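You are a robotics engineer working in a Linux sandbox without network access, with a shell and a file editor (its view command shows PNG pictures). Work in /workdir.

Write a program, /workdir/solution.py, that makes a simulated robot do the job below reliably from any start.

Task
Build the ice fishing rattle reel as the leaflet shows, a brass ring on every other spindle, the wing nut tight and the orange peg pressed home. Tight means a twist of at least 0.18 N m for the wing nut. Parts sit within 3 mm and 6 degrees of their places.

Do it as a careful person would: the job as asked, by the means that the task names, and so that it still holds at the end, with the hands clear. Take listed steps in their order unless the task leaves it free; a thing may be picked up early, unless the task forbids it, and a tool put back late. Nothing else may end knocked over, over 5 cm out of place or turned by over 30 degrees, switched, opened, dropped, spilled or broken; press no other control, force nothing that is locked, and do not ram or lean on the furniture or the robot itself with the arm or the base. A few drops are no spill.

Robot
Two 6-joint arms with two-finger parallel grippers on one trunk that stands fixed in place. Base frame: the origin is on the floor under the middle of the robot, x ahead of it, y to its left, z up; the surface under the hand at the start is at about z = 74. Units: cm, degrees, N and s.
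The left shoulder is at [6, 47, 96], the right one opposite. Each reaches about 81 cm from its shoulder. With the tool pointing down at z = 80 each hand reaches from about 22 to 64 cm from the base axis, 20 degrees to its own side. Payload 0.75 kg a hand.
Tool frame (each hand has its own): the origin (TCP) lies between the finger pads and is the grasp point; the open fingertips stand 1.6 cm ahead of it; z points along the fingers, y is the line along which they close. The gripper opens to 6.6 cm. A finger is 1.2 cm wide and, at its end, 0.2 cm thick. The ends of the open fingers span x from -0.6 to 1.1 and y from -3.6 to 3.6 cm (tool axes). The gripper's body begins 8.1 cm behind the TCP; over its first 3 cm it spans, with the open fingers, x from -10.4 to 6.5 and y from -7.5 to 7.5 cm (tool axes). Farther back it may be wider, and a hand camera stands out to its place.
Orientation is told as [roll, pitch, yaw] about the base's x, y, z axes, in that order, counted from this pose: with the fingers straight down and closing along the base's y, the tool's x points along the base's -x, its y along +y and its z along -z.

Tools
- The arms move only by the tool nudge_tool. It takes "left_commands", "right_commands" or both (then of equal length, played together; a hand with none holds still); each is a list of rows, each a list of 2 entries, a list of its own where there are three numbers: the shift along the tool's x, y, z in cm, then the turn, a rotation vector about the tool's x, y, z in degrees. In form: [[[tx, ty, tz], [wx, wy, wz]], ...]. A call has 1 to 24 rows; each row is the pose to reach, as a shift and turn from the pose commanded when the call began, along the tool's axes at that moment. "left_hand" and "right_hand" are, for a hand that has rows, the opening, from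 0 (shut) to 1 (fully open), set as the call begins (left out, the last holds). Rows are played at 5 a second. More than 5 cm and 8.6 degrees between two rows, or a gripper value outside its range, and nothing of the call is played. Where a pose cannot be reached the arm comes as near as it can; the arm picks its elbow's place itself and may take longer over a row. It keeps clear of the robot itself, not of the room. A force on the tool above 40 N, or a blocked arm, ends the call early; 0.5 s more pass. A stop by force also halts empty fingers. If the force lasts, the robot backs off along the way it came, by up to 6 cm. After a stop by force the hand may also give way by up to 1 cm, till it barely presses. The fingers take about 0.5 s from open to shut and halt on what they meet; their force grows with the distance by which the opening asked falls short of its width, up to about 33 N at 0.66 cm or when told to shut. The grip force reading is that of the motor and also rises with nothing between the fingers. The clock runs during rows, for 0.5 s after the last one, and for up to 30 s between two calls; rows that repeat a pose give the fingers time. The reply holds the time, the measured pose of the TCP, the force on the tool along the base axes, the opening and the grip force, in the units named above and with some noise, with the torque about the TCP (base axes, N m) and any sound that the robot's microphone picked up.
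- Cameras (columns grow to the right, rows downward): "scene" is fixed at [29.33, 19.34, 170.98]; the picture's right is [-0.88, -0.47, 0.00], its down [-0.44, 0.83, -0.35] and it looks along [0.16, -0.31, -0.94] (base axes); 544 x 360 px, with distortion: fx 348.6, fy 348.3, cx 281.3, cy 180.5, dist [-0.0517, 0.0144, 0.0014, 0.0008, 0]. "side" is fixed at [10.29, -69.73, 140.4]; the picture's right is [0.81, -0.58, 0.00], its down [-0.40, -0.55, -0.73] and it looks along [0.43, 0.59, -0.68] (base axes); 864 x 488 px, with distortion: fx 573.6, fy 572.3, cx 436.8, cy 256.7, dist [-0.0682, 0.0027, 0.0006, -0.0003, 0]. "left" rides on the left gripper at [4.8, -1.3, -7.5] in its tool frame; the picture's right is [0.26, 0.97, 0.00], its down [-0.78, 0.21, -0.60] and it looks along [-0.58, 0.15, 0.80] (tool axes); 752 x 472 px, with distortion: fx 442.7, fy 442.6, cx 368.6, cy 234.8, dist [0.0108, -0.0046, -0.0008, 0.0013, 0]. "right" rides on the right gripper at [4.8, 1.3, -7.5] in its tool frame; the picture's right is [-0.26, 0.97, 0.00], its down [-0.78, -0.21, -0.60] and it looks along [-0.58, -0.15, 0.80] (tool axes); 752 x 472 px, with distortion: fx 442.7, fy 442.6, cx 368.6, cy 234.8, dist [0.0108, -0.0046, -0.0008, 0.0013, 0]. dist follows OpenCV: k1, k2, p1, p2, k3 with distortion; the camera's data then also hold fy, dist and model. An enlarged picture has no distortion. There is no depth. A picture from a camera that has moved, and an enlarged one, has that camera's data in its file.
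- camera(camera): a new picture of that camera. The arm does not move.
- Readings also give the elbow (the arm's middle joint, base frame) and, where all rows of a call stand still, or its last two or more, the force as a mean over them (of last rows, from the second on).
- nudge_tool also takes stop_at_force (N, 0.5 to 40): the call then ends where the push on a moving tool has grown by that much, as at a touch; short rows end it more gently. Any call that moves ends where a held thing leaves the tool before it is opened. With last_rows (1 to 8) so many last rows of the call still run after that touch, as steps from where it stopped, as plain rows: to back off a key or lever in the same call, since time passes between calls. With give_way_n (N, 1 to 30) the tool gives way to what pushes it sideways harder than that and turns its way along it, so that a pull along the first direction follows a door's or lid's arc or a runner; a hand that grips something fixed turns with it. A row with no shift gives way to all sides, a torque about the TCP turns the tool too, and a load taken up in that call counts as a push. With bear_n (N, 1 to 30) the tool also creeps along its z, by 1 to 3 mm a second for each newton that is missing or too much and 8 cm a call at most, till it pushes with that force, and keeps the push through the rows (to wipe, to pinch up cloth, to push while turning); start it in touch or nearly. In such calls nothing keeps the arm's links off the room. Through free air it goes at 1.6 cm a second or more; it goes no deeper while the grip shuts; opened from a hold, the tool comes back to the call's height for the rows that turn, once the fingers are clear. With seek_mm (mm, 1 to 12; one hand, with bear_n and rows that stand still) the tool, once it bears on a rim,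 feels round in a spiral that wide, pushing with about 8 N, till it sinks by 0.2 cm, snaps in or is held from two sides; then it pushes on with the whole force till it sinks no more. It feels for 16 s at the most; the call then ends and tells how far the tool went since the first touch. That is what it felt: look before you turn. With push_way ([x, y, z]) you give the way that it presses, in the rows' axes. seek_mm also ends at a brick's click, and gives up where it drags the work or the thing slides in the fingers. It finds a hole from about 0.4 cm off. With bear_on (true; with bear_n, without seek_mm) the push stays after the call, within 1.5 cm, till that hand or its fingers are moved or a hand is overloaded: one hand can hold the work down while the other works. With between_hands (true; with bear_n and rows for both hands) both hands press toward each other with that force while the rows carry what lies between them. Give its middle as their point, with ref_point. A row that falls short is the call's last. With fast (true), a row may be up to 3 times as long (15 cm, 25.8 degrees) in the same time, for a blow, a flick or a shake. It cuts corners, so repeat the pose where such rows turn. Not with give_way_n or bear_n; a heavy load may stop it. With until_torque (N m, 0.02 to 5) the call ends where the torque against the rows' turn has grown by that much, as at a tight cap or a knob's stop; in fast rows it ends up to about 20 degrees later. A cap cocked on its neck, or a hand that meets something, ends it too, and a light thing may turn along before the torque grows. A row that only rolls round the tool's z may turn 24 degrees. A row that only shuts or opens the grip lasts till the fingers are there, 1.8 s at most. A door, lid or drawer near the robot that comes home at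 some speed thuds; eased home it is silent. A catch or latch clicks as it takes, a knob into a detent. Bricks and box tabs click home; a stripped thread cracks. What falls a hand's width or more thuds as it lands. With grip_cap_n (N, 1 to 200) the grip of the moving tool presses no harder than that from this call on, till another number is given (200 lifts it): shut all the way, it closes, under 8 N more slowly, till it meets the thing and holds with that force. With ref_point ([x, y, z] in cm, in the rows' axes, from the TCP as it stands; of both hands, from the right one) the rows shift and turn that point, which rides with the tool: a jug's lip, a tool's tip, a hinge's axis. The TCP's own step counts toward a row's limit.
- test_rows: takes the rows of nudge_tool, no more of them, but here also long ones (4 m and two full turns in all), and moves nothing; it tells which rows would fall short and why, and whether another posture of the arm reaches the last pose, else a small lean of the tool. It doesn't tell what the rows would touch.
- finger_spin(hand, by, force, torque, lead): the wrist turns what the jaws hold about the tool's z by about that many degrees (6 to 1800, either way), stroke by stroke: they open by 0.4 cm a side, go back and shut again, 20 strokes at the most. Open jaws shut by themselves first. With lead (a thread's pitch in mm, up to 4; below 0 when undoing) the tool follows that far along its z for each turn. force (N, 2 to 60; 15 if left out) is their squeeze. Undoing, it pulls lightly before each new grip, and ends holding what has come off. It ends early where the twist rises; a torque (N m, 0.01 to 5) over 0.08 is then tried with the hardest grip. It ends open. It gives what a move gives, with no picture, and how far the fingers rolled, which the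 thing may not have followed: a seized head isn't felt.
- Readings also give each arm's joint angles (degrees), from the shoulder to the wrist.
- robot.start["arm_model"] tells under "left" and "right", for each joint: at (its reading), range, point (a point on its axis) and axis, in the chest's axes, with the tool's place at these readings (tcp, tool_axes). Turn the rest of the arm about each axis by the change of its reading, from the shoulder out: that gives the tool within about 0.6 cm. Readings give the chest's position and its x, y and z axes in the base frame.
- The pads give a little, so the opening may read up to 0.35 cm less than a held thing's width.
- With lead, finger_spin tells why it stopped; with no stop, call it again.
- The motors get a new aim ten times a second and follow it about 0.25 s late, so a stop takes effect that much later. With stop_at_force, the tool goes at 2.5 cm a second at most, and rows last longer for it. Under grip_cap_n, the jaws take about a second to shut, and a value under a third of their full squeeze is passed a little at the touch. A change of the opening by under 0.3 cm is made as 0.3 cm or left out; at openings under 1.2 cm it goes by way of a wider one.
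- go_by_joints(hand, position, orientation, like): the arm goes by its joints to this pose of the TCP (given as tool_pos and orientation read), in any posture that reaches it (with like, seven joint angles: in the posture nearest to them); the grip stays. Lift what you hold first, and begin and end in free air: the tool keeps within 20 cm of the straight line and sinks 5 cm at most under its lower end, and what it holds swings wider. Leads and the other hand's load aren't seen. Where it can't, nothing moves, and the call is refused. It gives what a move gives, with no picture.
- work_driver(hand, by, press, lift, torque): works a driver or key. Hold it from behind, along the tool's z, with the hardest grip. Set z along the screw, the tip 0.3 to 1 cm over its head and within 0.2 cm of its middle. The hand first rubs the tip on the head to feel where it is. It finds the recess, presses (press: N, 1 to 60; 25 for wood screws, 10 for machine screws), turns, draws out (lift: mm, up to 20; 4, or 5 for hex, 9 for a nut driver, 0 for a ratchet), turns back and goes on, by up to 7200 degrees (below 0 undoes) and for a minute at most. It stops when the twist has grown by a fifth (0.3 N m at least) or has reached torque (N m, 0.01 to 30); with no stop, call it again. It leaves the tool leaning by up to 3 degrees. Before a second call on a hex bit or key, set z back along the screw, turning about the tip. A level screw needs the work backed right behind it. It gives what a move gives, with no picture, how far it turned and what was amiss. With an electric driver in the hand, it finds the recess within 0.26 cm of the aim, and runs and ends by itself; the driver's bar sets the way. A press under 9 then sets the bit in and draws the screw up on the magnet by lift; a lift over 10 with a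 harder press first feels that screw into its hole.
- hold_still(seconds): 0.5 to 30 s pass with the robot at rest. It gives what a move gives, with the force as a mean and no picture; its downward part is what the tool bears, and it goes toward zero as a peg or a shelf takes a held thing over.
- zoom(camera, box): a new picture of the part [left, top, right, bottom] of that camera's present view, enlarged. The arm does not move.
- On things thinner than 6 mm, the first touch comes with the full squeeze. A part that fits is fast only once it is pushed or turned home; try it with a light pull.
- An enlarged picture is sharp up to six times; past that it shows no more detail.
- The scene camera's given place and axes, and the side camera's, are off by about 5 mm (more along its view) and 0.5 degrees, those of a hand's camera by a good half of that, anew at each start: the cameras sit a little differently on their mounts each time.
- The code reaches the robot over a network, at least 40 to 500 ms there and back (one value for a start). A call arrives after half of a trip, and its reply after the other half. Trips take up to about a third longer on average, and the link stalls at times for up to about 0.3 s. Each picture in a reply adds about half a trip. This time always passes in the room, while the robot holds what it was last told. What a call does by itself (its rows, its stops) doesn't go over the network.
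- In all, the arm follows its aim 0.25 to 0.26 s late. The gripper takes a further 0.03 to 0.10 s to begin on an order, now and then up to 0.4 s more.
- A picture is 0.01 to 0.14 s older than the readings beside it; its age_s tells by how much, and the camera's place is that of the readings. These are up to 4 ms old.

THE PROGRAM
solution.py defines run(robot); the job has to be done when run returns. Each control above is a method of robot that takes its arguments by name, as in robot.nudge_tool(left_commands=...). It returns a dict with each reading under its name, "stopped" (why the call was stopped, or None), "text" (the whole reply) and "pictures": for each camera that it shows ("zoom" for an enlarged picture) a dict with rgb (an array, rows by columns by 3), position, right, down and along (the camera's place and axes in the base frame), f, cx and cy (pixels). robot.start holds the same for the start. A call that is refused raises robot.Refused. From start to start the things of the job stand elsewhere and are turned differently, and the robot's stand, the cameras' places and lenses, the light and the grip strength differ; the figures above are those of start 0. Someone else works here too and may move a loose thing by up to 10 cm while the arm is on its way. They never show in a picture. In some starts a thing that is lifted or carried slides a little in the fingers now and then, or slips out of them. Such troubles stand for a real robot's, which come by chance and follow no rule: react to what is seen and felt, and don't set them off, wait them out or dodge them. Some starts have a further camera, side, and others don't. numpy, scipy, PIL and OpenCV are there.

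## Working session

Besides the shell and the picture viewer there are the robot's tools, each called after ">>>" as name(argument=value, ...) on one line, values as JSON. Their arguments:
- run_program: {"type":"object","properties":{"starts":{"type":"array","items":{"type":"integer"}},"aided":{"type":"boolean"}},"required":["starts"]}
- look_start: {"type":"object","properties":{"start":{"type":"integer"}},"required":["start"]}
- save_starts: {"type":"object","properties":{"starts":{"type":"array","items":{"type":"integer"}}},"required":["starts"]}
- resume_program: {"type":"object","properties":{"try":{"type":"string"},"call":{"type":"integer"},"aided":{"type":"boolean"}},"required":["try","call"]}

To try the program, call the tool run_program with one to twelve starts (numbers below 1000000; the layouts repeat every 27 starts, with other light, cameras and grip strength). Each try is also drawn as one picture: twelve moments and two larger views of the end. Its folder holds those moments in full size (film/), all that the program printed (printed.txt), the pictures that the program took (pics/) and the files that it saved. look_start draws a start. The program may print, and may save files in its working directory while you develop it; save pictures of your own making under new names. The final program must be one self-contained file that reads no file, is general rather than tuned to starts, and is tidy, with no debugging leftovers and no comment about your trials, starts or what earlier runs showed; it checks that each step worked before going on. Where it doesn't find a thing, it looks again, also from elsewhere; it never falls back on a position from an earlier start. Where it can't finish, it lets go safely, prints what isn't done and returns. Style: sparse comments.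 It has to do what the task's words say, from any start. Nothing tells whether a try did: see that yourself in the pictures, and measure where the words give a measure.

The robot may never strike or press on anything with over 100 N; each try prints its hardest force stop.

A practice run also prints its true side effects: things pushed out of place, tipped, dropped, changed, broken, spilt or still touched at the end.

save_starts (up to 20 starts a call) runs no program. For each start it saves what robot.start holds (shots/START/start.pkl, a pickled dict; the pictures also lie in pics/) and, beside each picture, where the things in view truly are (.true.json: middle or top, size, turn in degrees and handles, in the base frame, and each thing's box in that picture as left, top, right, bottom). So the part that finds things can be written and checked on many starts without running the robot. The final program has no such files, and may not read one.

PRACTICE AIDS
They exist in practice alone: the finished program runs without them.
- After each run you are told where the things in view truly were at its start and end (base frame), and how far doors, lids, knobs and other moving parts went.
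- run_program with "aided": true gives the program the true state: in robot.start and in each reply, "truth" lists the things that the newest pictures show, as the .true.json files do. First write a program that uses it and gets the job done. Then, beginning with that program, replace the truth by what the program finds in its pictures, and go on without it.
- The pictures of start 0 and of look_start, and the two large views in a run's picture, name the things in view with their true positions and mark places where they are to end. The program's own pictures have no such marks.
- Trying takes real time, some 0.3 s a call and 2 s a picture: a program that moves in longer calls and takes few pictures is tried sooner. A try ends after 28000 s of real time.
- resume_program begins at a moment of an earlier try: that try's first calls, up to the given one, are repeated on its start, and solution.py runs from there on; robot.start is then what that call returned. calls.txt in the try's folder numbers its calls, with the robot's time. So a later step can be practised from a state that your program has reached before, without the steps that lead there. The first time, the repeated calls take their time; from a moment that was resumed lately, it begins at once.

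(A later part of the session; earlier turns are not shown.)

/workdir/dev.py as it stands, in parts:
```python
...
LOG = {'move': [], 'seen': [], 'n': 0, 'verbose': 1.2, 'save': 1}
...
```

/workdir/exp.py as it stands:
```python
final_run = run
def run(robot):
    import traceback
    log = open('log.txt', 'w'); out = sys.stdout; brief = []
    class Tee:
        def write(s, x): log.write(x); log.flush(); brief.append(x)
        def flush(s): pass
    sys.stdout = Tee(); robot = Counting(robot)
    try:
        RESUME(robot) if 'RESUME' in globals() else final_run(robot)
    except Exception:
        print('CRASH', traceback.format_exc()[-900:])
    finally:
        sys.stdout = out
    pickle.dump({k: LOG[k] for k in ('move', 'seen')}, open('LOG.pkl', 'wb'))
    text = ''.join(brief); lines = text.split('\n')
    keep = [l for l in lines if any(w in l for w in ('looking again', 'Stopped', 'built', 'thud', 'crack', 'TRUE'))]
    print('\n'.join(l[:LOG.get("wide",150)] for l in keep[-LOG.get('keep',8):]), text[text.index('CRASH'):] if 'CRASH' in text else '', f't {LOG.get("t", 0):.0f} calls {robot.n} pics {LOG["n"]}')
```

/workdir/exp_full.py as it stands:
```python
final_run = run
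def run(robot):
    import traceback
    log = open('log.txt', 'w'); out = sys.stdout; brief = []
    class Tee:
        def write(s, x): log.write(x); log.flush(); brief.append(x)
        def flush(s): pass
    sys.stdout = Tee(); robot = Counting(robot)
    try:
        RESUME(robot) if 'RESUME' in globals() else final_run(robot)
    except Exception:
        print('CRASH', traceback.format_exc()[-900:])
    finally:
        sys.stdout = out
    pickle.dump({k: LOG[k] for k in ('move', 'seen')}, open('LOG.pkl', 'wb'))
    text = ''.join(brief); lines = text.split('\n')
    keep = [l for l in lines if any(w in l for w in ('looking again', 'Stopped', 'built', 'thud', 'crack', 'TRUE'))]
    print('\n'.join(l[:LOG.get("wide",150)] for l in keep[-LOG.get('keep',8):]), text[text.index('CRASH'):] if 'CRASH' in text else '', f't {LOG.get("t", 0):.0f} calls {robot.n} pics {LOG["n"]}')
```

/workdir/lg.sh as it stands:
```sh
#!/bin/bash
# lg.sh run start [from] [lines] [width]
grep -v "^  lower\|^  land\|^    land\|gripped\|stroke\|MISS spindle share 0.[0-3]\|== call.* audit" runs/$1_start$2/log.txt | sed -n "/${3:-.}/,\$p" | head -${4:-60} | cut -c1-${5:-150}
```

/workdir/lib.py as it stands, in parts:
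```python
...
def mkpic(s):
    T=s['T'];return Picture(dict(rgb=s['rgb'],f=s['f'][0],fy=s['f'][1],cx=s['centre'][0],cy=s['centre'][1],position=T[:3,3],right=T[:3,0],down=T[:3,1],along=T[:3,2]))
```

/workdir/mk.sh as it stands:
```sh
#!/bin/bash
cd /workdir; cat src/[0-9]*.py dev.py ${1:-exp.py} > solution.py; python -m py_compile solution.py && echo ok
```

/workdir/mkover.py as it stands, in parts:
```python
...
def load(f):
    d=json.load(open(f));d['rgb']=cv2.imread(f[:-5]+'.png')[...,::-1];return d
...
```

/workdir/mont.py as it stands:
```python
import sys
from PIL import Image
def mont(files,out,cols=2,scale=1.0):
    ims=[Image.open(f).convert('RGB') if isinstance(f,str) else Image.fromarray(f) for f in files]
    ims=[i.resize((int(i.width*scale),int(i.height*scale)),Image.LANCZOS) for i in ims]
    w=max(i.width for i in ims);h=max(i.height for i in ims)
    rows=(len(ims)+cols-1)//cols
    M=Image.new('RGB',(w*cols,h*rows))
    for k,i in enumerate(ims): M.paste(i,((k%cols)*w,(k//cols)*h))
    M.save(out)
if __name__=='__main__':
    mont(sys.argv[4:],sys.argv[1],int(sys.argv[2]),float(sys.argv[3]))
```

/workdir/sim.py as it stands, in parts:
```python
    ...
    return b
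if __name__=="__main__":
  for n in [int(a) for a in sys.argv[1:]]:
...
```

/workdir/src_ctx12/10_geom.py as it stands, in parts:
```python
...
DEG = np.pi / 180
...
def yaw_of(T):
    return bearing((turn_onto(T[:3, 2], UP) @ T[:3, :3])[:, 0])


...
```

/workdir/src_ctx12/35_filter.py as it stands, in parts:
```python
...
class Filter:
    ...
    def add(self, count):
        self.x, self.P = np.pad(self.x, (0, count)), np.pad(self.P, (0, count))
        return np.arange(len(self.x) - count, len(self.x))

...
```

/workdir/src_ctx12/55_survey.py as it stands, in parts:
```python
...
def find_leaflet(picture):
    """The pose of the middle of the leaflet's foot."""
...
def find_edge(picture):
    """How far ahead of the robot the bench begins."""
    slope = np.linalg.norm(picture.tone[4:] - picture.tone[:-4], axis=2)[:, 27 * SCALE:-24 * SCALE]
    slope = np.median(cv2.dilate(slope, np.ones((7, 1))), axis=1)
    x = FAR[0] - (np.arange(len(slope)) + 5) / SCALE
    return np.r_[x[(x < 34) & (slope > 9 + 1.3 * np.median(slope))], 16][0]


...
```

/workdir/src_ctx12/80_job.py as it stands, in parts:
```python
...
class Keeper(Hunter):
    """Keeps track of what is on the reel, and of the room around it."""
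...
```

```bash
cd /workdir; cat src/20_models.py src/30_vision.py src/35_filter.py
```

```text
# ---------------------------------------------------------------- shapes

class Lathe:
    """A turned solid about z: outer and inner profile as (radius, height), and six holes on a circle."""

    def __init__(self, outer, inner=None, holes=None):
        self.outer = np.array(outer, float)
        self.inner = None if inner is None else np.array(inner, float)
        self.holes = None if holes is None else np.array(holes, float)
        self.radius, self.low, self.high = self.outer[:, 0].max(), self.outer[0, 1], self.outer[-1, 1]
        self.reversible = np.allclose(self.outer[::-1] * [1, -1] + [0, self.high], self.outer, atol=.01)
        self.flips = [np.eye(4)] + [pose(self.high * UP, np.diag([1, -1, -1]))] * self.reversible
        circles = [(0, 0, r, z) for r, z in list(outer) + list(inner or [])]
        circles += [(x, y, r, z) for x, y, _ in HOLES for r, z in holes or []]
        P, D = [], []
        for x, y, r, z in circles:
            a = np.linspace(0, 2 * np.pi, int(18 + 26 * r), endpoint=False)
            P.append(np.c_[x + r * np.cos(a), y + r * np.sin(a), z + 0 * a])
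            D.append(np.c_[-np.sin(a), np.cos(a), 0 * a])
        self.creases = np.vstack(P), np.vstack(D)
        profile = np.vstack([spaced(a, b, .6)[1:] for a, b in zip(self.outer[:-1], self.outer[1:])] + [outer[0]])
        self.skin = np.array([r * heading(a) + z * UP for r, z in profile for a in spaced(0, 2 * np.pi, .55 / r)[1:]])

    def inside(self, P, e=.012):
        z, r = P[..., 2], np.hypot(P[..., 0], P[..., 1])
        rs, zs = self.outer.T
        m = (z > self.low + e) & (z < self.high - e)
        m &= r < np.minimum(np.interp(z + e, zs, rs), np.interp(z - e, zs, rs)) - e
        if self.inner is not None:
            m &= r > np.interp(z, self.inner[:, 1], self.inner[:, 0]) + e
        if self.holes is not None:
            a = wrap(np.arctan2(P[..., 1], P[..., 0]), np.pi / 3)
            m &= np.hypot(r * np.cos(a) - CAGE, r * np.sin(a)) > np.interp(z, self.holes[:, 1], self.holes[:, 0]) + e
        return m

    def hides(self, P, eye):
        d = eye - P + 1e-9
        a, b = (d[:, :2] ** 2).sum(1), (P[:, :2] * d[:, :2]).sum(1)
        root = np.sqrt(np.maximum(b * b - a * ((P[:, :2] ** 2).sum(1) - self.radius ** 2), 0))
        u, v = (self.low - P[:, 2]) / d[:, 2], (self.high - P[:, 2]) / d[:, 2]
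        t0 = np.maximum(np.maximum((-b - root) / a, np.minimum(u, v)), 0)
        t1 = np.minimum(np.minimum((-b + root) / a, np.maximum(u, v)), 1)
        hit = t1 > t0
        if hit.any():
            t = t0[hit, None] + (t1 - t0)[hit, None] * RAY_STEPS
            hit[hit] = self.inside(P[hit, None] + d[hit, None] * t[..., None]).any(1)
        return hit

    def edges(self, eye):
        P, D = [self.creases[0]], [self.creases[1]]
        for (r0, z0), (r1, z1) in zip(self.outer[:-1], self.outer[1:]):
            c = (r0 + (r1 - r0) * (eye[2] - z0) / (z1 - z0)) / (np.hypot(eye[0], eye[1]) + 1e-9)
            if z1 - z0 < .19 or abs(c) >= 1:
                continue
            t = np.linspace(.1, .9, int(2 + 6 * (z1 - z0)))[:, None]
            for side in (1, -1):
                h = heading(bearing(eye) + side * np.arccos(c))
                a, b = r0 * h + z0 * UP, r1 * h + z1 * UP
                P.append(a + t * (b - a))
                D.append(0 * t + unit(b - a))
        return np.vstack(P), np.vstack(D)


class Block:
    """The convex hull of some corners."""

    def __init__(self, corners, density=3., slack=.012):
        self.corners, self.slack = np.array(corners, float), slack
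        hull = ConvexHull(self.corners)
        self.planes = np.unique(hull.equations.round(6), axis=0)
        P, D, N = [], [], []
        for i, (face, others) in enumerate(zip(hull.simplices, hull.neighbors)):
            for k, j in enumerate(others):
                normals = hull.equations[[i, j], :3]
                if j > i and normals[0] @ normals[1] < .9995:
                    a, b = self.corners[np.delete(face, k)]
                    n = int(np.ceil(np.linalg.norm(b - a) * density))
                    P += [a + (b - a) * (m + .5) / n for m in range(n)]
                    D += [unit(b - a)] * n
                    N += [normals] * n
        self.points, self.ways, self.normals = np.array(P), np.array(D), np.array(N)
        self.sharp = (self.normals[:, 0] * self.normals[:, 1]).sum(1) < .8
        low, high = self.corners.min(0), self.corners.max(0)
        top = np.array(list(itertools.product(spaced(low[0], high[0], .8), spaced(low[1], high[1], .8), high[2:])))
        self.skin = np.vstack([self.points[::max(1, int(density / 1.5))], top[self.distance(top) < .01]])

    def distance(self, P):
        return (P @ self.planes[:, :3].T + self.planes[:, 3]).max(-1)

    def hides(self, P, eye):
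        depth = P @ self.planes[:, :3].T + self.planes[:, 3] + self.slack
        rate = (eye - P) @ self.planes[:, :3].T + 1e-12
        t = -depth / rate
        return np.where(rate < 0, t, 0).max(1).clip(0) < np.where(rate > 0, t, 1).min(1).clip(max=1)

    def edges(self, eye):
        front = np.einsum('ijk,ik->ij', self.normals, eye - self.points) > 0
        use = (front[:, 0] != front[:, 1]) | (self.sharp & front[:, 0])
        return self.points[use], self.ways[use]


class Pit:
    """The mouth of a blind hole: it shows an edge and hides nothing."""
    skin = np.zeros((0, 3))

    def __init__(self, circles):
        self.creases = Lathe(circles).creases

    def hides(self, P, eye):
        return np.zeros(len(P), bool)

    def edges(self, eye):
        return self.creases


class Group:
    """Several shapes, each at its pose."""
    reversible, flips = False, [np.eye(4)]

    def __init__(self, *members):
        self.members = [m if isinstance(m, tuple) else (m, np.eye(4)) for m in members]

    def skin(self):
        return np.vstack([apply(T, shape.skin) for shape, T in self.members])

    def hides(self, P, eye):
        hidden = np.zeros(len(P), bool)
        for shape, T in self.members:
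            back = inv(T)
            hidden |= shape.hides(apply(back, P), apply(back, eye))
        return hidden

    def edges(self, eye):
        found = [(shape.edges(apply(inv(T), eye)), T) for shape, T in self.members]
        return np.vstack([apply(T, e[0]) for e, T in found]), np.vstack([e[1] @ T[:3, :3].T for e, T in found])


def box(xs, ys, zs):
    return Block(list(itertools.product(xs, ys, zs)))


def bore(r, h, c, way=1):
    return [(r + way * c, 0), (r, c), (r, h - c), (r + way * c, h)]


def tube(outer, inner, h, c_outer, c_inner):
    return Lathe(bore(outer, h, c_outer, -1), bore(inner, h, c_inner))


RAY_STEPS = np.r_[np.geomspace(.005, .1, 7), np.linspace(.16, .98, 13)]
CAGE = 4.4
HOLES = [CAGE * heading(k * np.pi / 3) for k in range(6)]


# ---------------------------------------------------------------- pictures

class Picture:
    def __init__(self, data):
        self.rgb = np.ascontiguousarray(data['rgb'])
        self.size = np.array(self.rgb.shape[1::-1])
        self.f = np.array([data['f'], data.get('fy', data['f'])])
        self.centre = np.array([data['cx'], data['cy']])
        self.dist = data.get('dist')
        u, _, v = np.linalg.svd(np.array([data['right'], data['down'], data['along']]).T)
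        self.T = pose(data['position'], u @ v)
        self.tone = cv2.GaussianBlur(20 * np.sqrt(self.rgb.astype('f4') + 8), (0, 0), .7)

    def pixel(self, P):
        """Pixels of points given in the camera's frame."""
        u = P[..., :2] / np.maximum(P[..., 2:], .1)
        if self.dist is not None:
            k, x, y = self.dist, u[..., 0], u[..., 1]
            r = np.minimum(x * x + y * y, 2)
            g = 1 + r * (k[0] + r * (k[1] + r * k[4]))
            u = np.stack([x * g + 2 * k[2] * x * y + k[3] * (r + 2 * x * x),
                          y * g + k[2] * (r + 2 * y * y) + 2 * k[3] * x * y], -1)
        return u * self.f + self.centre

    def crop(self, middle, radius):
        part = copy.copy(self)
        low = np.clip(middle - radius, 0, self.size - 20).astype(int)
        high = np.clip(middle + radius, low + 20, self.size).astype(int)
        part.rgb, part.tone = (image[low[1]:high[1], low[0]:high[0]].copy() for image in (self.rgb, self.tone))
        part.size, part.centre = high - low, self.centre - low
        return part

    def shows(self, uv, margin=0):
        return ((uv >= margin) & (uv <= self.size - 1 - margin)).all(-1)

    def outline(self, shape, T, cover):
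        """The edge points of a shape at T that are in sight, and their directions."""
        eye = inv(T)[:3, 3]
        P, D = shape.edges(eye)
        C = apply(T, P)
        use = self.shows(self.pixel(C), 4) & (C[:, 2] > 1)
        use[use] = ~shape.hides(P[use], eye)
        use[use] = ~cover.hides(C[use], np.zeros(3))
        return P[use], D[use]

    def trace(self, T, P, D):
        uv = self.pixel(apply(T, P))
        along = unit(self.pixel(apply(T, P + .01 * D)) - uv)
        return uv, np.c_[-along[:, 1], along[:, 0]]

    def crossings(self, uv, across, reach):
        """Offset and strength of the picture's edges along each point's normal."""
        steps = np.arange(-reach - 2, reach + 3)
        line = uv[:, None] + across[:, None] * steps[:, None]
        along = np.c_[across[:, 1], -across[:, 0]][:, None]
        profile = sum(sample(self.tone, line + k * along) for k in (-3, -1.5, 0, 1.5, 3)) / 5
        slope = np.linalg.norm(profile[:, 2:] - profile[:, :-2], axis=2) / 3.5
        a, b, c = slope[:, :-2], slope[:, 1:-1], slope[:, 2:]
        peak = (b > a) & (b >= c)
        return steps[2:-2] + np.where(peak, .5 * (a - c) / np.minimum(a - 2 * b + c, -1e-6), 0), b * peak

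    def floor(self):
        """The edge strength that grain alone gives."""
        grain = self.tone[2::4, 2:] - self.tone[2::4, :-2]
        return .35 + .45 * np.percentile(np.linalg.norm(grain, axis=2), 35)

    def search(self, shape, guesses, cover, reach, step=None, mute=None):
        """Slides the outline of each guess over the picture; gives (guess, pose), the best on its edges first."""
        step = step or int(np.clip(self.f[0] / guesses[0][2, 3] / 22, 1, 5))
        small = cv2.GaussianBlur(cv2.resize(self.tone, None, fx=1 / step, fy=1 / step,
                                            interpolation=cv2.INTER_AREA), (0, 0), .8)
        gx, gy = cv2.Sobel(small, -1, 1, 0) / 8, cv2.Sobel(small, -1, 0, 1) / 8
        slopes = [np.linalg.norm(gx * np.cos(a) + gy * np.sin(a), axis=2) for a in np.arange(8) * np.pi / 8]
        slopes = [np.sqrt(np.minimum(s, 12)) for s in slopes]
        if mute is not None:
            mute = cv2.resize(mute.astype('f4'), small.shape[1::-1], interpolation=cv2.INTER_AREA)
            slopes = np.array(slopes) * (1 - mute)
        r = int(reach / step) + 1
        maps = [np.pad(slopes[k] - .6 * slopes[(k + 4) % 8], r + 2) for k in range(8)]
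        found = []
        for n, T in enumerate(guesses):
            P, D = self.outline(shape, T, cover)
            if len(P) < 12:
                continue
            uv, across = self.trace(T, P[::1 + len(P) // 300], D[::1 + len(P) // 300])
            ways = np.round(np.arctan2(across[:, 1], across[:, 0]) / np.pi * 8).astype(int) % 8
            spots = np.round((uv + .5) / step + 1.5).astype(int)
            score = sum(maps[k][v:v + 2 * r + 1, u:u + 2 * r + 1] for (u, v), k in zip(spots, ways)) / len(uv)
            for _ in range(2):
                v, u = np.unravel_index(score.argmax(), score.shape)
                ray = apply(T, P.mean(0))
                goal = ray / ray[2] + np.r_[np.array([u - r, v - r]) * step / self.f, 0]
                found.append((score[v, u], n, pose(R=turn_onto(ray, goal)) @ T))
                score[max(v - 4, 0):v + 5, max(u - 4, 0):u + 5] = -9
        return [f[1:] for f in sorted(found, key=lambda f: -f[0])]

    def fit(self, shape, T, expected, spread, cover):
        """Draws the outline onto the picture's edges, starting at T, under a prior of covariance spread.

        Gives the pose, the information that the edges hold about it, and the share of the outline that was met;
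        that share is cut where only the round parts were met, and not those that tell the turn.
        """
        prior, floor = np.linalg.inv(spread), self.floor()
        coarse = np.clip(self.f[0] / T[2, 3] * .09, 3, 12)
        for n, gate in enumerate(np.r_[np.geomspace(coarse, 1.1, 7), 1, 1]):
            if n in (0, 2, 5):
                P, D = self.outline(shape, T, cover)
                if len(P) < 12:
                    return T, np.zeros((6, 6)), 0.
            uv, across = self.trace(T, P, D)
            C = apply(T, P)
            g = across * self.f / C[:, 2:]
            g = np.c_[g, -(g * C[:, :2]).sum(1) / C[:, 2]] @ T[:3, :3]
            J = np.c_[g, np.cross(P, g)]
            where, strength = self.crossings(uv, across, int(2 * gate + 2))
            worth = np.sqrt(np.clip(strength - floor, 0, 10) / 10)
            rows, x, pull = np.arange(len(P)), np.zeros(6), offset(T, expected)
            for _ in range(4):
                weights = worth * np.exp(-.5 * ((where - (J @ x)[:, None]) / gate) ** 2)
                best = weights.argmax(1)
                w = weights[rows, best] * min(.7, 20 / len(P))
                info = J.T @ (J * w[:, None])
                x = np.linalg.solve(info + prior, J.T @ (w * where[rows, best]) + prior @ pull)
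            T = bump(T, x)
        met = ((np.abs(where - (J @ x)[:, None]) < 1.2) & (strength > 1.5 * floor)).any(1)
        telling = np.abs(J[:, 5]) > .4 * self.f[0] / C[:, 2]
        TRACE('share', met.sum() / (len(P) + 8), met[telling].sum(), telling.sum())
        return T, info, min(met.sum() / (len(P) + 8), (met[telling].sum() + 4) / (telling.sum() + 4) + .2)

    def support(self, shape, T, cover):
        """The share of the outline that lies on edges, in the direction where it is least; and its length."""
        P, D = self.outline(shape, T, cover)
        if len(P) < 12:
            return 0., 0
        uv, across = self.trace(T, P, D)
        where, strength = self.crossings(uv, across, 4)
        met = ((np.abs(where) < 1.2) & (strength > 1.5 * self.floor())).any(1)
        weights = (np.array([heading(k * np.pi / 6)[:2] for k in range(6)]) @ across.T) ** 6
        return (weights @ met / (weights.sum(1) + 2)).min(), len(P)


def sample(image, uv):
    uv = uv.astype('f4')
    return cv2.remap(image, uv[..., 0], uv[..., 1], cv2.INTER_LINEAR, borderMode=cv2.BORDER_REPLICATE)


# ---------------------------------------------------------------- where things are

def spread(across, up, tilt, turn):
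    return np.array([across, across, up, tilt * DEG, tilt * DEG, turn * DEG])


class Filter:
    """A Kalman filter over the errors of all frames: arms, cameras and things."""
    NOISE = np.diag(spread(.012, .012, .05, .05) ** 2)

    def __init__(self):
        self.x, self.P = np.zeros(0), np.zeros((0, 0))

    def add(self, count):
        self.x, self.P = np.pad(self.x, (0, count)), np.pad(self.P, (0, count))
        return np.arange(len(self.x) - count, len(self.x))

    def forget(self, slots):
        self.x[slots] = self.P[slots] = self.P[:, slots] = 0

    def loosen(self, slots, by):
        self.P[slots, slots] += np.square(by)

    def predict(self, camera, thing):
        """The thing's pose from the camera, its Jacobian and its covariance."""
        T = inv(camera.at()) @ thing.at()
        H = np.zeros((6, len(self.x)))
        for i in set(camera.chain()) ^ set(thing.chain()):
            self.x[i] += 1e-5
            H[:, i] = offset(T, inv(camera.at()) @ thing.at()) / 1e-5
            self.x[i] -= 1e-5
        return T, H, H @ self.P @ H.T + self.NOISE

    def doubt(self, frame, thing):
        """How unsure it is where the thing stands across the frame's axis."""
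        return np.sqrt(np.linalg.eigvalsh(self.predict(frame, thing)[2][:2, :2])[1])

    def update(self, camera, thing, seen, info):
        before = self.x.copy()
        for _ in range(2):
            T, H, S = self.predict(camera, thing)
            gain = self.P @ H.T @ np.linalg.inv(S)
            self.x = before + gain @ (offset(T, seen) + H @ (self.x - before))
        self.P = self.P - gain @ (S - np.linalg.inv(np.linalg.inv(S) + info)) @ gain.T


class Frame:
    """A pose on a parent frame, with an error in the filter."""

    def __init__(self, belief, parent, T, doubt):
        self.belief, self.slots = belief, belief.add(6)
        self.put(parent, T, doubt)

    def put(self, parent, T, doubt, lie=np.eye(4)):
        self.parent, self.base, self.lie = parent, T, lie
        self.belief.forget(self.slots)
        self.loosen(doubt)

    def loosen(self, doubt):
        self.belief.loosen(self.slots, doubt)

    def local(self):
        x = self.belief.x[self.slots]
        return self.base @ pose(x[:3], expm([x[3], x[4], 0]) @ rz(x[5])) @ self.lie

    def at(self):
        return self.local() if self.parent is None else self.parent.at() @ self.local()

    def chain(self):
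        return list(self.slots) + ([] if self.parent is None else self.parent.chain())


class Seat:
    """A fixed pose on a frame."""

    def __init__(self, parent, T):
        self.parent, self.T = parent, T

    def local(self):
        return self.T

    def at(self):
        return self.parent.at() @ self.T

    def place(self):
        return self.at()[:3, 3]

    def chain(self):
        return self.parent.chain()


class Thing(Frame):
    def __init__(self, belief, kind, parent=None):
        super().__init__(belief, parent, np.eye(4), np.zeros(6))
        self.kind, self.name, self.shape, self.period = kind, kind.name, kind.shape, kind.period
        self.last = self.home = None
        self.mirages = []

    def place(self):
        return self.at()[:3, 3]

    def lying(self):
        return self.lie[2, 2] < .5

    def raised(self):
        """Whether it rests on something other than the bench."""
        T = self.at() @ inv(self.lie)
        return T[2, 3] > TABLE + .9 or lean(T) > 12 * DEG

    def hide(self):
        self.put(None, np.eye(4), np.zeros(6))

    def lose(self):
        self.last = self.last if self.lost() else self.at()
        self.hide()

    def lost(self):
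        return self.place()[2] < TABLE / 2

    def nearest_lie(self, T):
        """Tells a pose as a lie and, as level as it can be, the frame under it."""
        turns = [pose(R=rz(a)) for a in np.arange(0, 2 * np.pi, self.period or 3 * DEG)]
        ways = itertools.product(self.kind.lies, self.shape.flips, turns)
        return min(((lie, T @ flip @ turn @ inv(lie)) for lie, flip, turn in ways), key=lambda way: lean(way[1]))

    def slack(self):
        """How far the thing may have moved unnoticed: on the bench, on another thing or in the fingers."""
        turn = 10 if self.period or self.lying() else 0
        if self.parent is None:
            return spread(.6, .25, 0 if self.shape is BASE else 2, turn)
        return spread(.05, .1, 1, turn) if isinstance(self.parent, Thing) else spread(.4, .4, 8, turn)

    def hosts(self):
        """The thing itself and all that it sits on."""
        return [self] + (self.parent.hosts() if isinstance(self.parent, Thing) else [])


def match(picture, camera, thing, shape, cover):
    """Looks for the shape where the filter allows the thing to be; gives a score and what the filter would take in."""
    belief, before = thing.belief, thing.belief.x
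    T, H, S = belief.predict(camera, thing)
    middle = apply(T, shape.skin.mean(0))
    if middle[2] < 1:
        return 0., None
    view = turn_onto(middle, UP) @ T[:3, :3]
    *across, deep = np.sqrt(np.diag(view @ S[:3, :3] @ view.T))
    size, distance = np.ptp(shape.skin, axis=0).max() / 2, np.linalg.norm(middle)
    spin = np.r_[0, 0, 0, thing.lie[2, :3]]
    turn_doubt = min(2.5 * np.sqrt(spin @ S @ spin), np.pi if thing.lying() else thing.period / 2)
    turns = spaced(-turn_doubt, turn_doubt, .4 / size) if turn_doubt * size > .2 else [0.]
    scale_doubt = 2 * deep / distance
    scales = spaced(1 - scale_doubt, 1 + scale_doubt, .2 / size) if scale_doubt * size > .25 else [1.]
    guesses = []
    for a in turns:
        belief.x = before + a * belief.P @ H.T @ spin / (spin @ S @ spin)
        G = inv(camera.at()) @ thing.at()
        guesses += [(belief.x, a * a / (spin @ S @ spin), shifted(G, (k - 1) * middle)) for k in scales]
    reach = (3.5 * max(across) + .15) * picture.f[0] / distance
    best = 0., None
    for k, start in picture.search(shape, [guess[2] for guess in guesses], cover, reach)[:4]:
        belief.x, odd, _ = guesses[k]
        T, _, S = belief.predict(camera, thing)
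        seen, info, share = picture.fit(shape, start, T, S, cover)
        miss = offset(T, seen)
        odd += miss @ np.linalg.solve(S, miss)
        TRACE('cand', thing, picture, seen, cover, share, odd, miss)
        score = share - .005 * odd - .02 * max(odd - 16, 0)
        if score > best[0]:
            best = score, (belief.x, seen, info)
    belief.x = before
    return best


def sight(picture, camera, thing, cover, least=.5, shape=None, result=None):
    """Tells whether the thing is where the filter allows it to be; if so, the filter takes it in."""
    score, found = result or match(picture, camera, thing, shape or thing.shape, cover)
    TRACE('sight', thing, picture, camera, cover, score > least, found, shape or thing.shape)
    if score > least:
        thing.belief.x, seen, info = found
        thing.belief.update(camera, thing, seen, info)
    return score > least
```

```bash
cd /workdir
cat > exp_stop.py <<'E'
MAXT = 3
_survey = Keeper.survey
def survey(self):
    LOG['surveys'] = LOG.get('surveys', 0) + 1
    if LOG['surveys'] > MAXT + 1: raise RuntimeError('dev stop')
    _survey(self)
Keeper.survey = survey
E
cat exp_stop.py exp_full.py > exp.py; ./mk.sh
```

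```text
ok
```

>>> run_program(starts=[377,379,384])

```text
start 377: the program ran to its end; ended at 943 s after 306 calls; force stops 0; side effects: none; picture: runs/073_start377/film.png
truly, at the start (base frame, cm): reel arm middle [54.4, 11.0, 80.5], turned -90.0 degrees; nylon spacer middle [54.9, -4.7, 74.6], turned 106.0 degrees; reel disc middle [46.7, 35.0, 75.2], turned 178.0 degrees; reel disc middle [63.6, 35.8, 75.2], turned 102.0 degrees; hub sleeve middle [39.3, -5.7, 75.6], turned 109.0 degrees; cage spindle middle [55.9, -11.8, 78.5], turned -77.0 degrees; cage spindle middle [60.2, -10.7, 78.5], turned -77.0 degrees; cage spindle middle [56.8, -15.6, 78.5], turned -77.0 degrees; cage spindle middle [61.1, -14.6, 78.5], turned -77.0 degrees; cage spindle middle [57.8, -19.5, 78.5], turned -77.0 degrees; cage spindle middle [62.1, -18.5, 78.5], turned -77.0 degrees; rattle ring middle [47.1, -26.5, 74.6], turned 33.0 degrees; rattle ring middle [41.8, 8.6, 74.6], turned -127.0 degrees; rattle ring middle [43.3, 1.0, 74.6], turned 94.0 degrees; drag washer middle [48.6, -5.4, 76.2], turned -98.0 degrees; steel collar middle [47.9, -9.8, 76.2], turned -98.0 degrees
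truly, at the end (base frame, cm): reel arm middle [54.3, 11.1, 80.5], turned -91.0 degrees; nylon spacer middle [54.9, -4.7, 74.6], turned 106.0 degrees; reel disc middle [46.7, 35.0, 75.2], turned 178.0 degrees; reel disc middle [63.6, 35.8, 75.2], turned 102.0 degrees; hub sleeve middle [39.3, -5.7, 75.6], turned 109.0 degrees; cage spindle middle [55.9, -11.8, 78.5], turned -77.0 degrees; cage spindle middle [60.2, -10.7, 78.5], turned -77.0 degrees; cage spindle middle [56.8, -15.6, 78.5], turned -77.0 degrees; cage spindle middle [61.1, -14.6, 78.5], turned -77.0 degrees; cage spindle middle [57.8, -19.5, 78.5], turned -77.0 degrees; cage spindle middle [62.1, -18.5, 78.5], turned -77.0 degrees; rattle ring middle [47.1, -26.5, 74.6], turned 33.0 degrees; rattle ring middle [41.8, 8.6, 74.6], turned -127.0 degrees; rattle ring middle [43.3, 1.0, 74.6], turned 94.0 degrees; drag washer middle [48.6, -5.4, 76.2], turned -98.0 degrees; steel collar middle [47.9, -9.8, 76.2], turned -98.0 degrees
the reel arm is not to be seen; looking again
the reel arm is not to be seen; looking again
the reel arm is not to be seen; looking again
the reel arm is not to be seen; looking again
Stopped: dev stop. Not done: spacer (1 to fit), disc (2 to fit), sleeve (1 to fit), spindle (6 to fit), ring (3 to fit), washer (1 to fit), collar (1  CRASH Traceback (most recent call last):
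  File "solution.py", line 2517, in run
    builder.build()
    ~~~~~~~~~~~~~^^
  File "solution.py", line 2219, in build
    self.work()
    ~~~~~~~~~^^
  File "solution.py", line 2231, in work
    task()
    ~~~~^^
  File "solution.py", line 2685, in survey
    if LOG['surveys'] > MAXT + 1: raise RuntimeError('dev stop')
                                  ^^^^^^^^^^^^^^^^^^^^^^^^^^^^^^
RuntimeError: dev stop

Stopped: dev stop. Not done: spacer (1 to fit), disc (2 to fit), sleeve (1 to fit), spindle (6 to fit), ring (3 to fit), washer (1 to fit), collar (1 to fit), wing nut (1 to fit), peg (1 to fit), tightening the wing nut, pressing the peg home.
 t 943 calls 306 pics 78

start 379: the program ran to its end; ended at 332 s after 140 calls; force stops 0; side effects: rr hub on the floor; picture: runs/073_start379/film.png
truly, at the start (base frame, cm): reel arm middle [37.4, 7.7, 80.5], turned -89.0 degrees; nylon spacer middle [51.0, 4.9, 74.6], turned -113.0 degrees; reel disc middle [31.4, 37.6, 75.2], turned -91.0 degrees; reel disc middle [58.1, 31.9, 75.2], turned -109.0 degrees; hub sleeve middle [25.1, 25.3, 75.6], turned -19.0 degrees; cage spindle middle [33.7, -10.5, 78.5], turned -83.0 degrees; cage spindle middle [38.1, -10.0, 78.5], turned -83.0 degrees; cage spindle middle [34.2, -14.5, 78.5], turned -83.0 degrees; cage spindle middle [38.6, -13.9, 78.5], turned -83.0 degrees; cage spindle middle [34.7, -18.5, 78.5], turned -83.0 degrees; cage spindle middle [39.1, -17.9, 78.5], turned -83.0 degrees; rattle ring middle [50.8, -31.6, 74.6], turned -158.0 degrees; rattle ring middle [24.4, 13.5, 74.6], turned -116.0 degrees; rattle ring middle [54.8, -4.5, 74.6], turned 34.0 degrees; drag washer middle [26.3, -10.7, 76.2], turned -91.0 degrees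; steel collar middle [26.3, -15.2, 76.2], turned -91.0 degrees
truly, at the end (base frame, cm): reel arm middle [35.7, 3.2, 80.5], turned -14.0 degrees; nylon spacer middle [30.1, 4.6, 76.6], turned 170.0 degrees; reel disc middle [30.0, 4.6, 78.4], turned -58.0 degrees; reel disc middle [58.1, 31.9, 75.2], turned -109.0 degrees; hub sleeve middle [37.7, 50.2, 1.6], turned 168.0 degrees; cage spindle middle [33.7, -10.5, 78.5], turned -83.0 degrees; cage spindle middle [38.1, -10.0, 78.5], turned -83.0 degrees; cage spindle middle [34.2, -14.5, 78.5], turned -83.0 degrees; cage spindle middle [38.6, -13.9, 78.5], turned -83.0 degrees; cage spindle middle [34.7, -18.5, 78.5], turned -83.0 degrees; cage spindle middle [39.1, -17.9, 78.5], turned -83.0 degrees; rattle ring middle [50.8, -31.6, 74.6], turned -158.0 degrees; rattle ring middle [24.4, 13.5, 74.6], turned -116.0 degrees; rattle ring middle [54.8, -4.5, 74.6], turned 34.0 degrees; drag washer middle [26.3, -10.7, 76.2], turned -91.0 degrees; steel collar middle [26.3, -15.2, 76.2], turned -91.0 degrees
the reel arm is not where it was; looking again
   t 245.6 heard: thud stopped in row 7 (left hand): the held thing left the tool; the commanded pose is now the measured one
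the sleeve slipped out of the fingers; looking again
   t 247.5 heard: thud 
the sleeve is not where it was; looking again
the sleeve is not where it was; looking again
Stopped: dev stop. Not done: sleeve (1 to fit), spindle (6 to fit), ring (3 to fit), disc (1 to fit), washer (1 to fit), collar (1 to fit), wing nut ( CRASH Traceback (most recent call last):
  File "solution.py", line 2517, in run
    builder.build()
    ~~~~~~~~~~~~~^^
  File "solution.py", line 2219, in build
    self.work()
    ~~~~~~~~~^^
  File "solution.py", line 2231, in work
    task()
    ~~~~^^
  File "solution.py", line 2685, in survey
    if LOG['surveys'] > MAXT + 1: raise RuntimeError('dev stop')
                                  ^^^^^^^^^^^^^^^^^^^^^^^^^^^^^^
RuntimeError: dev stop

Stopped: dev stop. Not done: sleeve (1 to fit), spindle (6 to fit), ring (3 to fit), disc (1 to fit), washer (1 to fit), collar (1 to fit), wing nut (1 to fit), peg (1 to fit), tightening the wing nut, pressing the peg home.
 t 332 calls 140 pics 32

start 384: the program ran to its end; ended at 959 s after 439 calls; force stops 0; side effects: none; picture: runs/073_start384/film.png
truly, at the start (base frame, cm): reel arm middle [36.6, 3.5, 80.5], turned -94.0 degrees; nylon spacer middle [49.2, 1.9, 74.6], turned -76.0 degrees; reel disc middle [31.2, 26.0, 75.2], turned -142.0 degrees; reel disc middle [48.1, 23.6, 75.2], turned 92.0 degrees; hub sleeve middle [24.9, 3.6, 75.6], turned -100.0 degrees; cage spindle middle [37.4, -19.8, 78.5], turned -114.0 degrees; cage spindle middle [41.5, -21.6, 78.5], turned -114.0 degrees; cage spindle middle [35.8, -23.4, 78.5], turned -114.0 degrees; cage spindle middle [39.8, -25.2, 78.5], turned -114.0 degrees; cage spindle middle [34.2, -27.1, 78.5], turned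 -114.0 degrees; cage spindle middle [38.2, -28.9, 78.5], turned -114.0 degrees; rattle ring middle [51.6, 11.0, 74.6], turned -90.0 degrees; rattle ring middle [51.0, -4.2, 74.6], turned 2.0 degrees; rattle ring middle [52.7, -22.1, 74.6], turned 128.0 degrees; drag washer middle [22.9, -14.4, 76.2], turned -65.0 degrees; steel collar middle [24.8, -18.5, 76.2], turned -65.0 degrees
truly, at the end (base frame, cm): reel arm middle [36.9, 3.7, 80.5], turned -91.0 degrees; nylon spacer middle [36.9, 9.5, 76.6], turned -106.0 degrees; reel disc middle [36.9, 9.5, 78.4], turned 150.0 degrees; reel disc middle [36.9, 9.5, 84.0], turned 89.0 degrees; hub sleeve middle [36.9, 9.6, 81.2], turned 6.0 degrees; cage spindle middle [33.1, 7.3, 80.5], turned -119.0 degrees; cage spindle middle [36.9, 5.1, 80.5], turned -122.0 degrees; cage spindle middle [33.1, 11.7, 80.5], turned -16.0 degrees; cage spindle middle [40.7, 7.3, 80.5], turned -121.0 degrees; cage spindle middle [36.9, 13.9, 80.5], turned 17.0 degrees; cage spindle middle [40.7, 11.7, 80.5], turned -150.0 degrees; rattle ring middle [40.6, 11.7, 78.8], turned -165.0 degrees; rattle ring middle [33.1, 11.7, 78.8], turned 32.0 degrees; rattle ring middle [36.9, 5.1, 78.8], turned 172.0 degrees; drag washer middle [36.9, 9.6, 85.4], turned -152.0 degrees; steel collar middle [36.9, 9.6, 85.8], turned -135.0 degrees
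the peg is not where it was; looking again
The rattle reel is built.  t 959 calls 439 pics 81
```

```bash
cd /workdir; ./lg.sh 073 377 . 50 170; ls runs/073_start377 | head -30; echo; ./lg.sh 073 379 "mount sleeve" 60 170
```

```text
== call 4 t 8 pic 2 survey
  [-] seen wing nut share 0.64 odd 16.4 [ 2.65 -0.75  2.23] [-1.79 -4.52  0.69]
STOCK lost: ['reel arm', 'rack', 'tray', 'peg', 'spindle', 'spindle', 'spindle', 'spindle', 'spindle', 'spindle', 'spacer', 'sleeve', 'ring', 'ring', 'washer', 'collar'] 
STOCK lost: ['reel arm', 'rack', 'tray', 'peg', 'spindle', 'spindle', 'spindle', 'spindle', 'spindle', 'spindle', 'spacer', 'sleeve', 'ring', 'ring', 'washer', 'collar'] 
  [-] seen ring share 0.58 odd 0.5 [ 0.05 -0.07 -0.61] [ 0.42  0.21 -0.14]
STOCK lost: ['reel arm', 'rack', 'tray', 'peg', 'spindle', 'spindle', 'spindle', 'spindle', 'spindle', 'spindle', 'sleeve', 'ring', 'washer', 'collar'] located []
STOCK lost: ['reel arm', 'rack', 'tray', 'peg', 'spindle', 'spindle', 'spindle', 'spindle', 'spindle', 'spindle', 'sleeve', 'ring', 'washer', 'collar'] located []
  [-] seen ring share 0.62 odd 1.6 [ 0.34 -0.26  0.14] [-6.99  0.31  0.13]
STOCK lost: ['reel arm', 'rack', 'tray', 'peg', 'spindle', 'spindle', 'spindle', 'spindle', 'spindle', 'spindle', 'sleeve', 'washer', 'collar'] located []
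STOCK lost: ['reel arm', 'rack', 'tray', 'peg', 'spindle', 'spindle', 'spindle', 'spindle', 'spindle', 'spindle', 'sleeve', 'washer', 'collar'] located []
STOCK lost: ['reel arm', 'rack', 'tray', 'peg', 'spindle', 'spindle', 'spindle', 'spindle', 'spindle', 'spindle', 'sleeve', 'washer', 'collar'] located []
STOCK lost: ['reel arm', 'rack', 'tray', 'peg', 'spindle', 'spindle', 'spindle', 'spindle', 'spindle', 'spindle', 'sleeve', 'washer', 'collar'] located []
STOCK lost: ['reel arm', 'rack', 'tray', 'peg', 'spindle', 'spindle', 'spindle', 'spindle', 'spindle', 'spindle', 'sleeve', 'washer', 'collar'] located []
STOCK lost: ['reel arm', 'rack', 'tray', 'peg', 'spindle', 'spindle', 'spindle', 'spindle', 'spindle', 'spindle', 'sleeve', 'washer', 'collar'] located []
STOCK lost: ['reel arm', 'rack', 'tray', 'peg', 'spindle', 'spindle', 'spindle', 'spindle', 'spindle', 'spindle', 'sleeve', 'washer', 'collar'] located []
STOCK lost: ['reel arm', 'rack', 'tray', 'peg', 'spindle', 'spindle', 'spindle', 'spindle', 'spindle', 'spindle', 'sleeve', 'washer', 'collar'] located []
STOCK lost: ['reel arm', 'rack', 'tray', 'peg', 'spindle', 'spindle', 'spindle', 'spindle', 'spindle', 'spindle', 'sleeve', 'washer', 'collar'] located []
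the reel arm is not to be seen; looking again
== call 38 t 119 pic 2 survey
  [-] MISS spacer share 0.34 odd 0.5
  [-] MISS ring share 0.57 odd 3.1
  [-] MISS ring share 0.52 odd 10.2
STOCK lost: ['reel arm', 'rack', 'tray', 'peg', 'spindle', 'spindle', 'spindle', 'spindle', 'spindle', 'spindle', 'sleeve', 'washer', 'collar'] located []
  [3] MISS spacer share 0.37 odd 8.0
  [3] MISS spacer share 0.50 odd 12.1
  [4] MISS spacer share 0.07 odd 8.1
  [4] MISS spacer share 0.13 odd 3.6
  [5] MISS ring share 0.24 odd 1.6
  [5] MISS ring share 0.22 odd 2.1
  [6] MISS ring share 0.21 odd 1.6
  [6] MISS ring share 0.24 odd 0.5
  [7] MISS ring share 0.43 odd 7.6
  [7] MISS ring share 0.36 odd 18.9
  [8] MISS ring share 0.33 odd 16.7
  [8] MISS ring share 0.35 odd 1.6
  [-] seen ring share 0.61 odd 5.1 [1.96 1.39 0.02] [ 0.02 -0.08  0.  ]
STOCK lost: ['reel arm', 'rack', 'tray', 'peg', 'spindle', 'spindle', 'spindle', 'spindle', 'spindle', 'spindle', 'sleeve', 'washer', 'collar'] located [('spacer', array(
  [9] MISS spacer share 0.57 odd 16.4
  [9] MISS spacer share 0.11 odd 10.9
  [10] MISS spacer share 0.08 odd 12.1
  [10] MISS spacer share 0.10 odd 11.0
  [11] MISS ring share 0.14 odd 6.2
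  [11] MISS ring share 0.13 odd 7.9
  [12] MISS ring share 0.15 odd 6.3
  [12] MISS ring share 0.15 odd 7.2
  [-] seen ring share 0.61 odd 5.1 [1.95 1.38 0.02] [ 0.02 -0.07  0.  ]
STOCK lost: ['reel arm', 'rack', 'tray', 'peg', 'spindle', 'spindle', 'spindle', 'spindle', 'spindle', 'spindle', 'spacer', 'sleeve', 'washer', 'collar'] located [('ring'
  [13] MISS ring share 0.31 odd 11.6
  [13] MISS ring share 0.23 odd 12.7
  [14] MISS ring share 0.20 odd 3.1
LOG.pkl
calls.txt
ck_138.pkl
ck_224.pkl
ck_304.pkl
ck_38.pkl
ck_4.pkl
film
film.png
log.txt
over1.jpg
over1.pkl
over10.jpg
over10.pkl
over11.jpg
over11.pkl
over12.jpg
over12.pkl
over13.jpg
over13.pkl
over14.jpg
over14.pkl
over15.jpg
over15.pkl
over16.jpg
over16.pkl
over17.jpg
over17.pkl
over18.jpg
over18.pkl

== call 86 t 230 pic 19 mount sleeve
MOUNT sleeve (24,26) l tilt 20 w 2.6+1.4 hc 0.0 drop 0.1 cost 0.7
   t 245.6 heard: thud stopped in row 7 (left hand): the held thing left the tool; the commanded pose is now the measured one
the sleeve slipped out of the fingers; looking again
== call 93 t 246 pic 20 survey
   t 247.5 heard: thud 
STOCK lost: ['sleeve'] located []
  [24] nothing sleeve 0.19 [23.73 14.09 74.83] 28 0.09 [16.78 24.67 77.18] 70
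  [25] seen sleeve share 0.75 odd 15.7 [-0.08  0.09  0.06] [-5.99 -8.8  -0.04]
== call 113 t 285 pic 25 mount sleeve
MOUNT sleeve (30,5) l tilt 10 w 2.6+1.4 hc 0.0 drop 0.1 cost 0.1
  [26] MISS sleeve share 0.36 odd 8.2
  [26] MISS sleeve share 0.11 odd 11.7
  [27] MISS sleeve share 0.27 odd 18.1
  [27] MISS sleeve share 0.16 odd 0.9
the sleeve is not where it was; looking again
== call 118 t 296 pic 27 survey
STOCK lost: [] located []
  [28] MISS sleeve share 0.13 odd 2.5
  [28] MISS sleeve share 0.12 odd 0.6
  [29] MISS sleeve share 0.10 odd 4.2
  [29] MISS sleeve share 0.11 odd 0.8
STOCK lost: ['sleeve'] located []
  [30] seen sleeve share 0.69 odd 15.9 [-0.08  0.09  0.06] [-6.02 -8.95 -0.02]
== call 133 t 317 pic 30 mount sleeve
MOUNT sleeve (30,5) l tilt 0 w 2.6+1.4 hc 0.1 drop 0.1 cost 0.2
  [31] MISS sleeve share 0.35 odd 5.3
  [31] MISS sleeve share 0.00 odd 0.0
  [32] MISS sleeve share 0.32 odd 18.4
  [32] MISS sleeve share 0.15 odd 0.9
the sleeve is not where it was; looking again
== call 138 t 326 pic 32 survey
CRASH Traceback (most recent call last):
  File "solution.py", line 2517, in run
    builder.build()
    ~~~~~~~~~~~~~^^
  File "solution.py", line 2219, in build
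    self.work()
    ~~~~~~~~~^^
  File "solution.py", line 2231, in work
    task()
    ~~~~^^
  File "solution.py", line 2685, in survey
    if LOG['surveys'] > MAXT + 1: raise RuntimeError('dev stop')
                                  ^^^^^^^^^^^^^^^^^^^^^^^^^^^^^^
RuntimeError: dev stop

Stopped: dev stop. Not done: sleeve (1 to fit), spindle (6 to fit), ring (3 to fit), disc (1 to fit), washer (1 to fit), collar (1 to fit), wing nut (1 to fit), peg (1 to
```

View /workdir/runs/073_start377/over1.jpg

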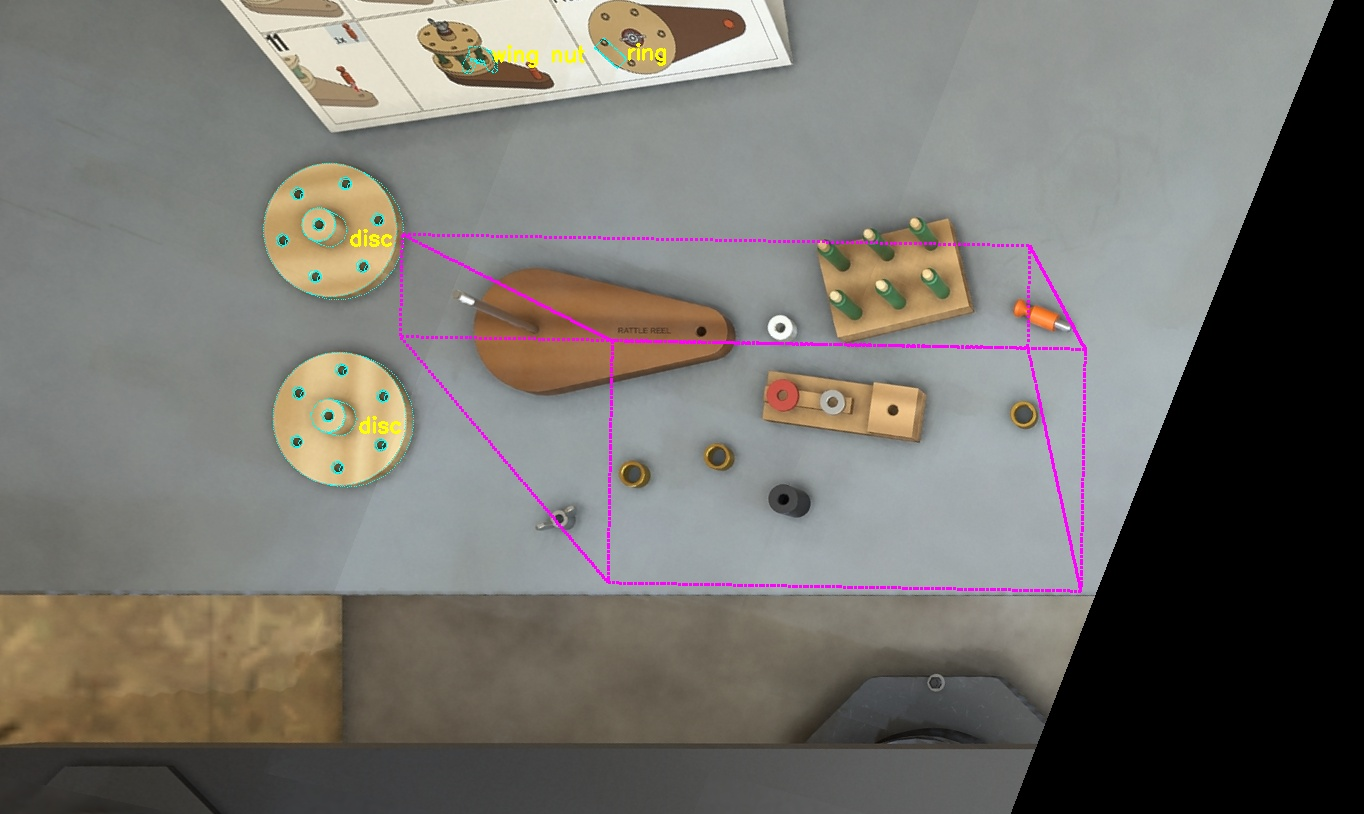

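```bash
cd /workdir; cat lib.py mkover.py | head -60; ls over | head -5; ls over/*.pkl | wc -l; ls runs/*/over1.pkl | wc -l; ls shots | wc -l; ls shots | tr '\n' ' '; python - <<'E'
import json
d=json.load(open('/workdir/shots/0/pics/000_scene.true.json')) if __import__('os').path.exists('/workdir/shots/0/pics/000_scene.true.json') else None
print([t['name'] for t in d['things']] if d else None)
E
```

```text
import glob,os,pickle,sys
sys.path.insert(0,'/workdir')
for _f in sorted(glob.glob('/workdir/src/[0-9]*.py'))+['/workdir/dev.py']: exec(compile(open(_f).read(),_f,'exec'))
from mont import mont
LOG['dir']='/workdir/v/see';os.makedirs(LOG['dir'],exist_ok=True)
def rect(pic,T,xr,yr,z=0,S=40,grid=1,plane='xy',gamma=1):
    a,b=np.meshgrid(np.arange(xr[0],xr[1],1/S),np.arange(yr[1],yr[0],-1/S))
    P=np.stack([a,b,a*0+z] if plane=='xy' else [a,a*0+z,b] if plane=='xz' else [a*0+z,a,b],-1)
    im=sample(pic.rgb,pic.pixel(apply(T,P)));im=(255*(im/255.)**gamma).astype('u1')
    for x in np.arange(np.ceil(xr[0]/grid)*grid,xr[1],grid):
        for y in np.arange(np.ceil(yr[0]/grid)*grid,yr[1],grid):
            cv2.circle(im,(int(round((x-xr[0])*S)),int(round((yr[1]-y)*S))),3 if abs(x)+abs(y)<1e-6 else 1,(0,255,255) if abs(x*y)>1e-6 else (255,0,255),-1)
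    return im
def mkpic(s):
    T=s['T'];return Picture(dict(rgb=s['rgb'],f=s['f'][0],fy=s['f'][1],cx=s['centre'][0],cy=s['centre'][1],position=T[:3,3],right=T[:3,0],down=T[:3,1],along=T[:3,2]))
from lib import *
import re
os.makedirs('over',exist_ok=True)
def load(f):
    d=json.load(open(f));d['rgb']=cv2.imread(f[:-5]+'.png')[...,::-1];return d
class Replay:
    def __init__(s,run):
        s.z=[load(f) for f in sorted(glob.glob(run+'/pics/*_zoom.json')) if 'true' not in f]
        s.w=load(sorted(glob.glob(run+'/pics/*_scene.json'))[-1]);s.z=[z for z in s.z if np.allclose(z['position'],s.w['position'],atol=.1)];s.i=0
    def camera(s,camera): return {'pictures':{'scene':s.w}}
    def zoom(s,camera,box):
        s.i+=1;return {'pictures':{'zoom':s.z[s.i%len(s.z)]}}
for run in sys.argv[1:]:
    n=int(run.split('start')[1]);pic=overview(Replay(run))
    pickle.dump(dict(rgb=pic.rgb,T=pic.T,f=pic.f,centre=pic.centre),open(f'over/{n}.pkl','wb'))
27.pkl
28.pkl
282.pkl
283.pkl
284.pkl
52
104
27
0 1 10 11 12 13 14 15 16 17 18 19 2 20 21 22 23 24 25 26 3 4 5 6 7 8 9 ['reel arm', 'nylon spacer', 'reel disc', 'reel disc', 'hub sleeve', 'cage spindle', 'cage spindle', 'cage spindle', 'cage spindle', 'cage spindle', 'cage spindle', 'rattle ring', 'rattle ring', 'rattle ring', 'drag washer', 'steel collar']
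```

```bash
cd /workdir; cat > l1.py <<'E'
from lib import *
def views():
    seen=set()
    for f in sorted(glob.glob('runs/*/over1.pkl'))[::-1]+sorted(glob.glob('over/*.pkl')):
        if f.startswith('runs') and not os.path.exists(f.replace('over1.pkl','ck_4.pkl')): continue
        n=int(f.split('start')[1].split('/')[0]) if f.startswith('runs') else int(os.path.basename(f)[:-4])
        if n in seen: continue
        s=pickle.load(open(f,'rb'))
        if 'png' in s: s['rgb']=cv2.imdecode(s['png'],1)
        if s['rgb'].shape[:2]!=(814,1364): continue
        seen.add(n); yield n,mkpic(s)
if __name__=='__main__':
    out=[]
    for n,v in views():
        T=find_leaflet(v); out.append((n,T[0,3],T[1,3],yaw_of(T)/DEG,find_edge(v),np.median(v.rgb[v.rgb.any(2)],axis=0)))
    for o in sorted(out,key=lambda o:(o[0]%27,o[0])): print('%d/%d %.0f %.0f %.0f e%.0f b%d'%(o[0],o[0]%27,*o[1:5],o[5][2]),end=' | ')
E
python l1.py
```

```text
Traceback (most recent call last):
  File "/workdir/l1.py", line 14, in <module>
    for n,v in views():
               ~~~~~^^
  File "/workdir/l1.py", line 6, in views
    n=int(f.split('start')[1].split('/')[0]) if f.startswith('runs') else int(os.path.basename(f)[:-4])
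                                                                          ~~~^^^^^^^^^^^^^^^^^^^^^^^^^^
ValueError: invalid literal for int() with base 10: 'p27'
```

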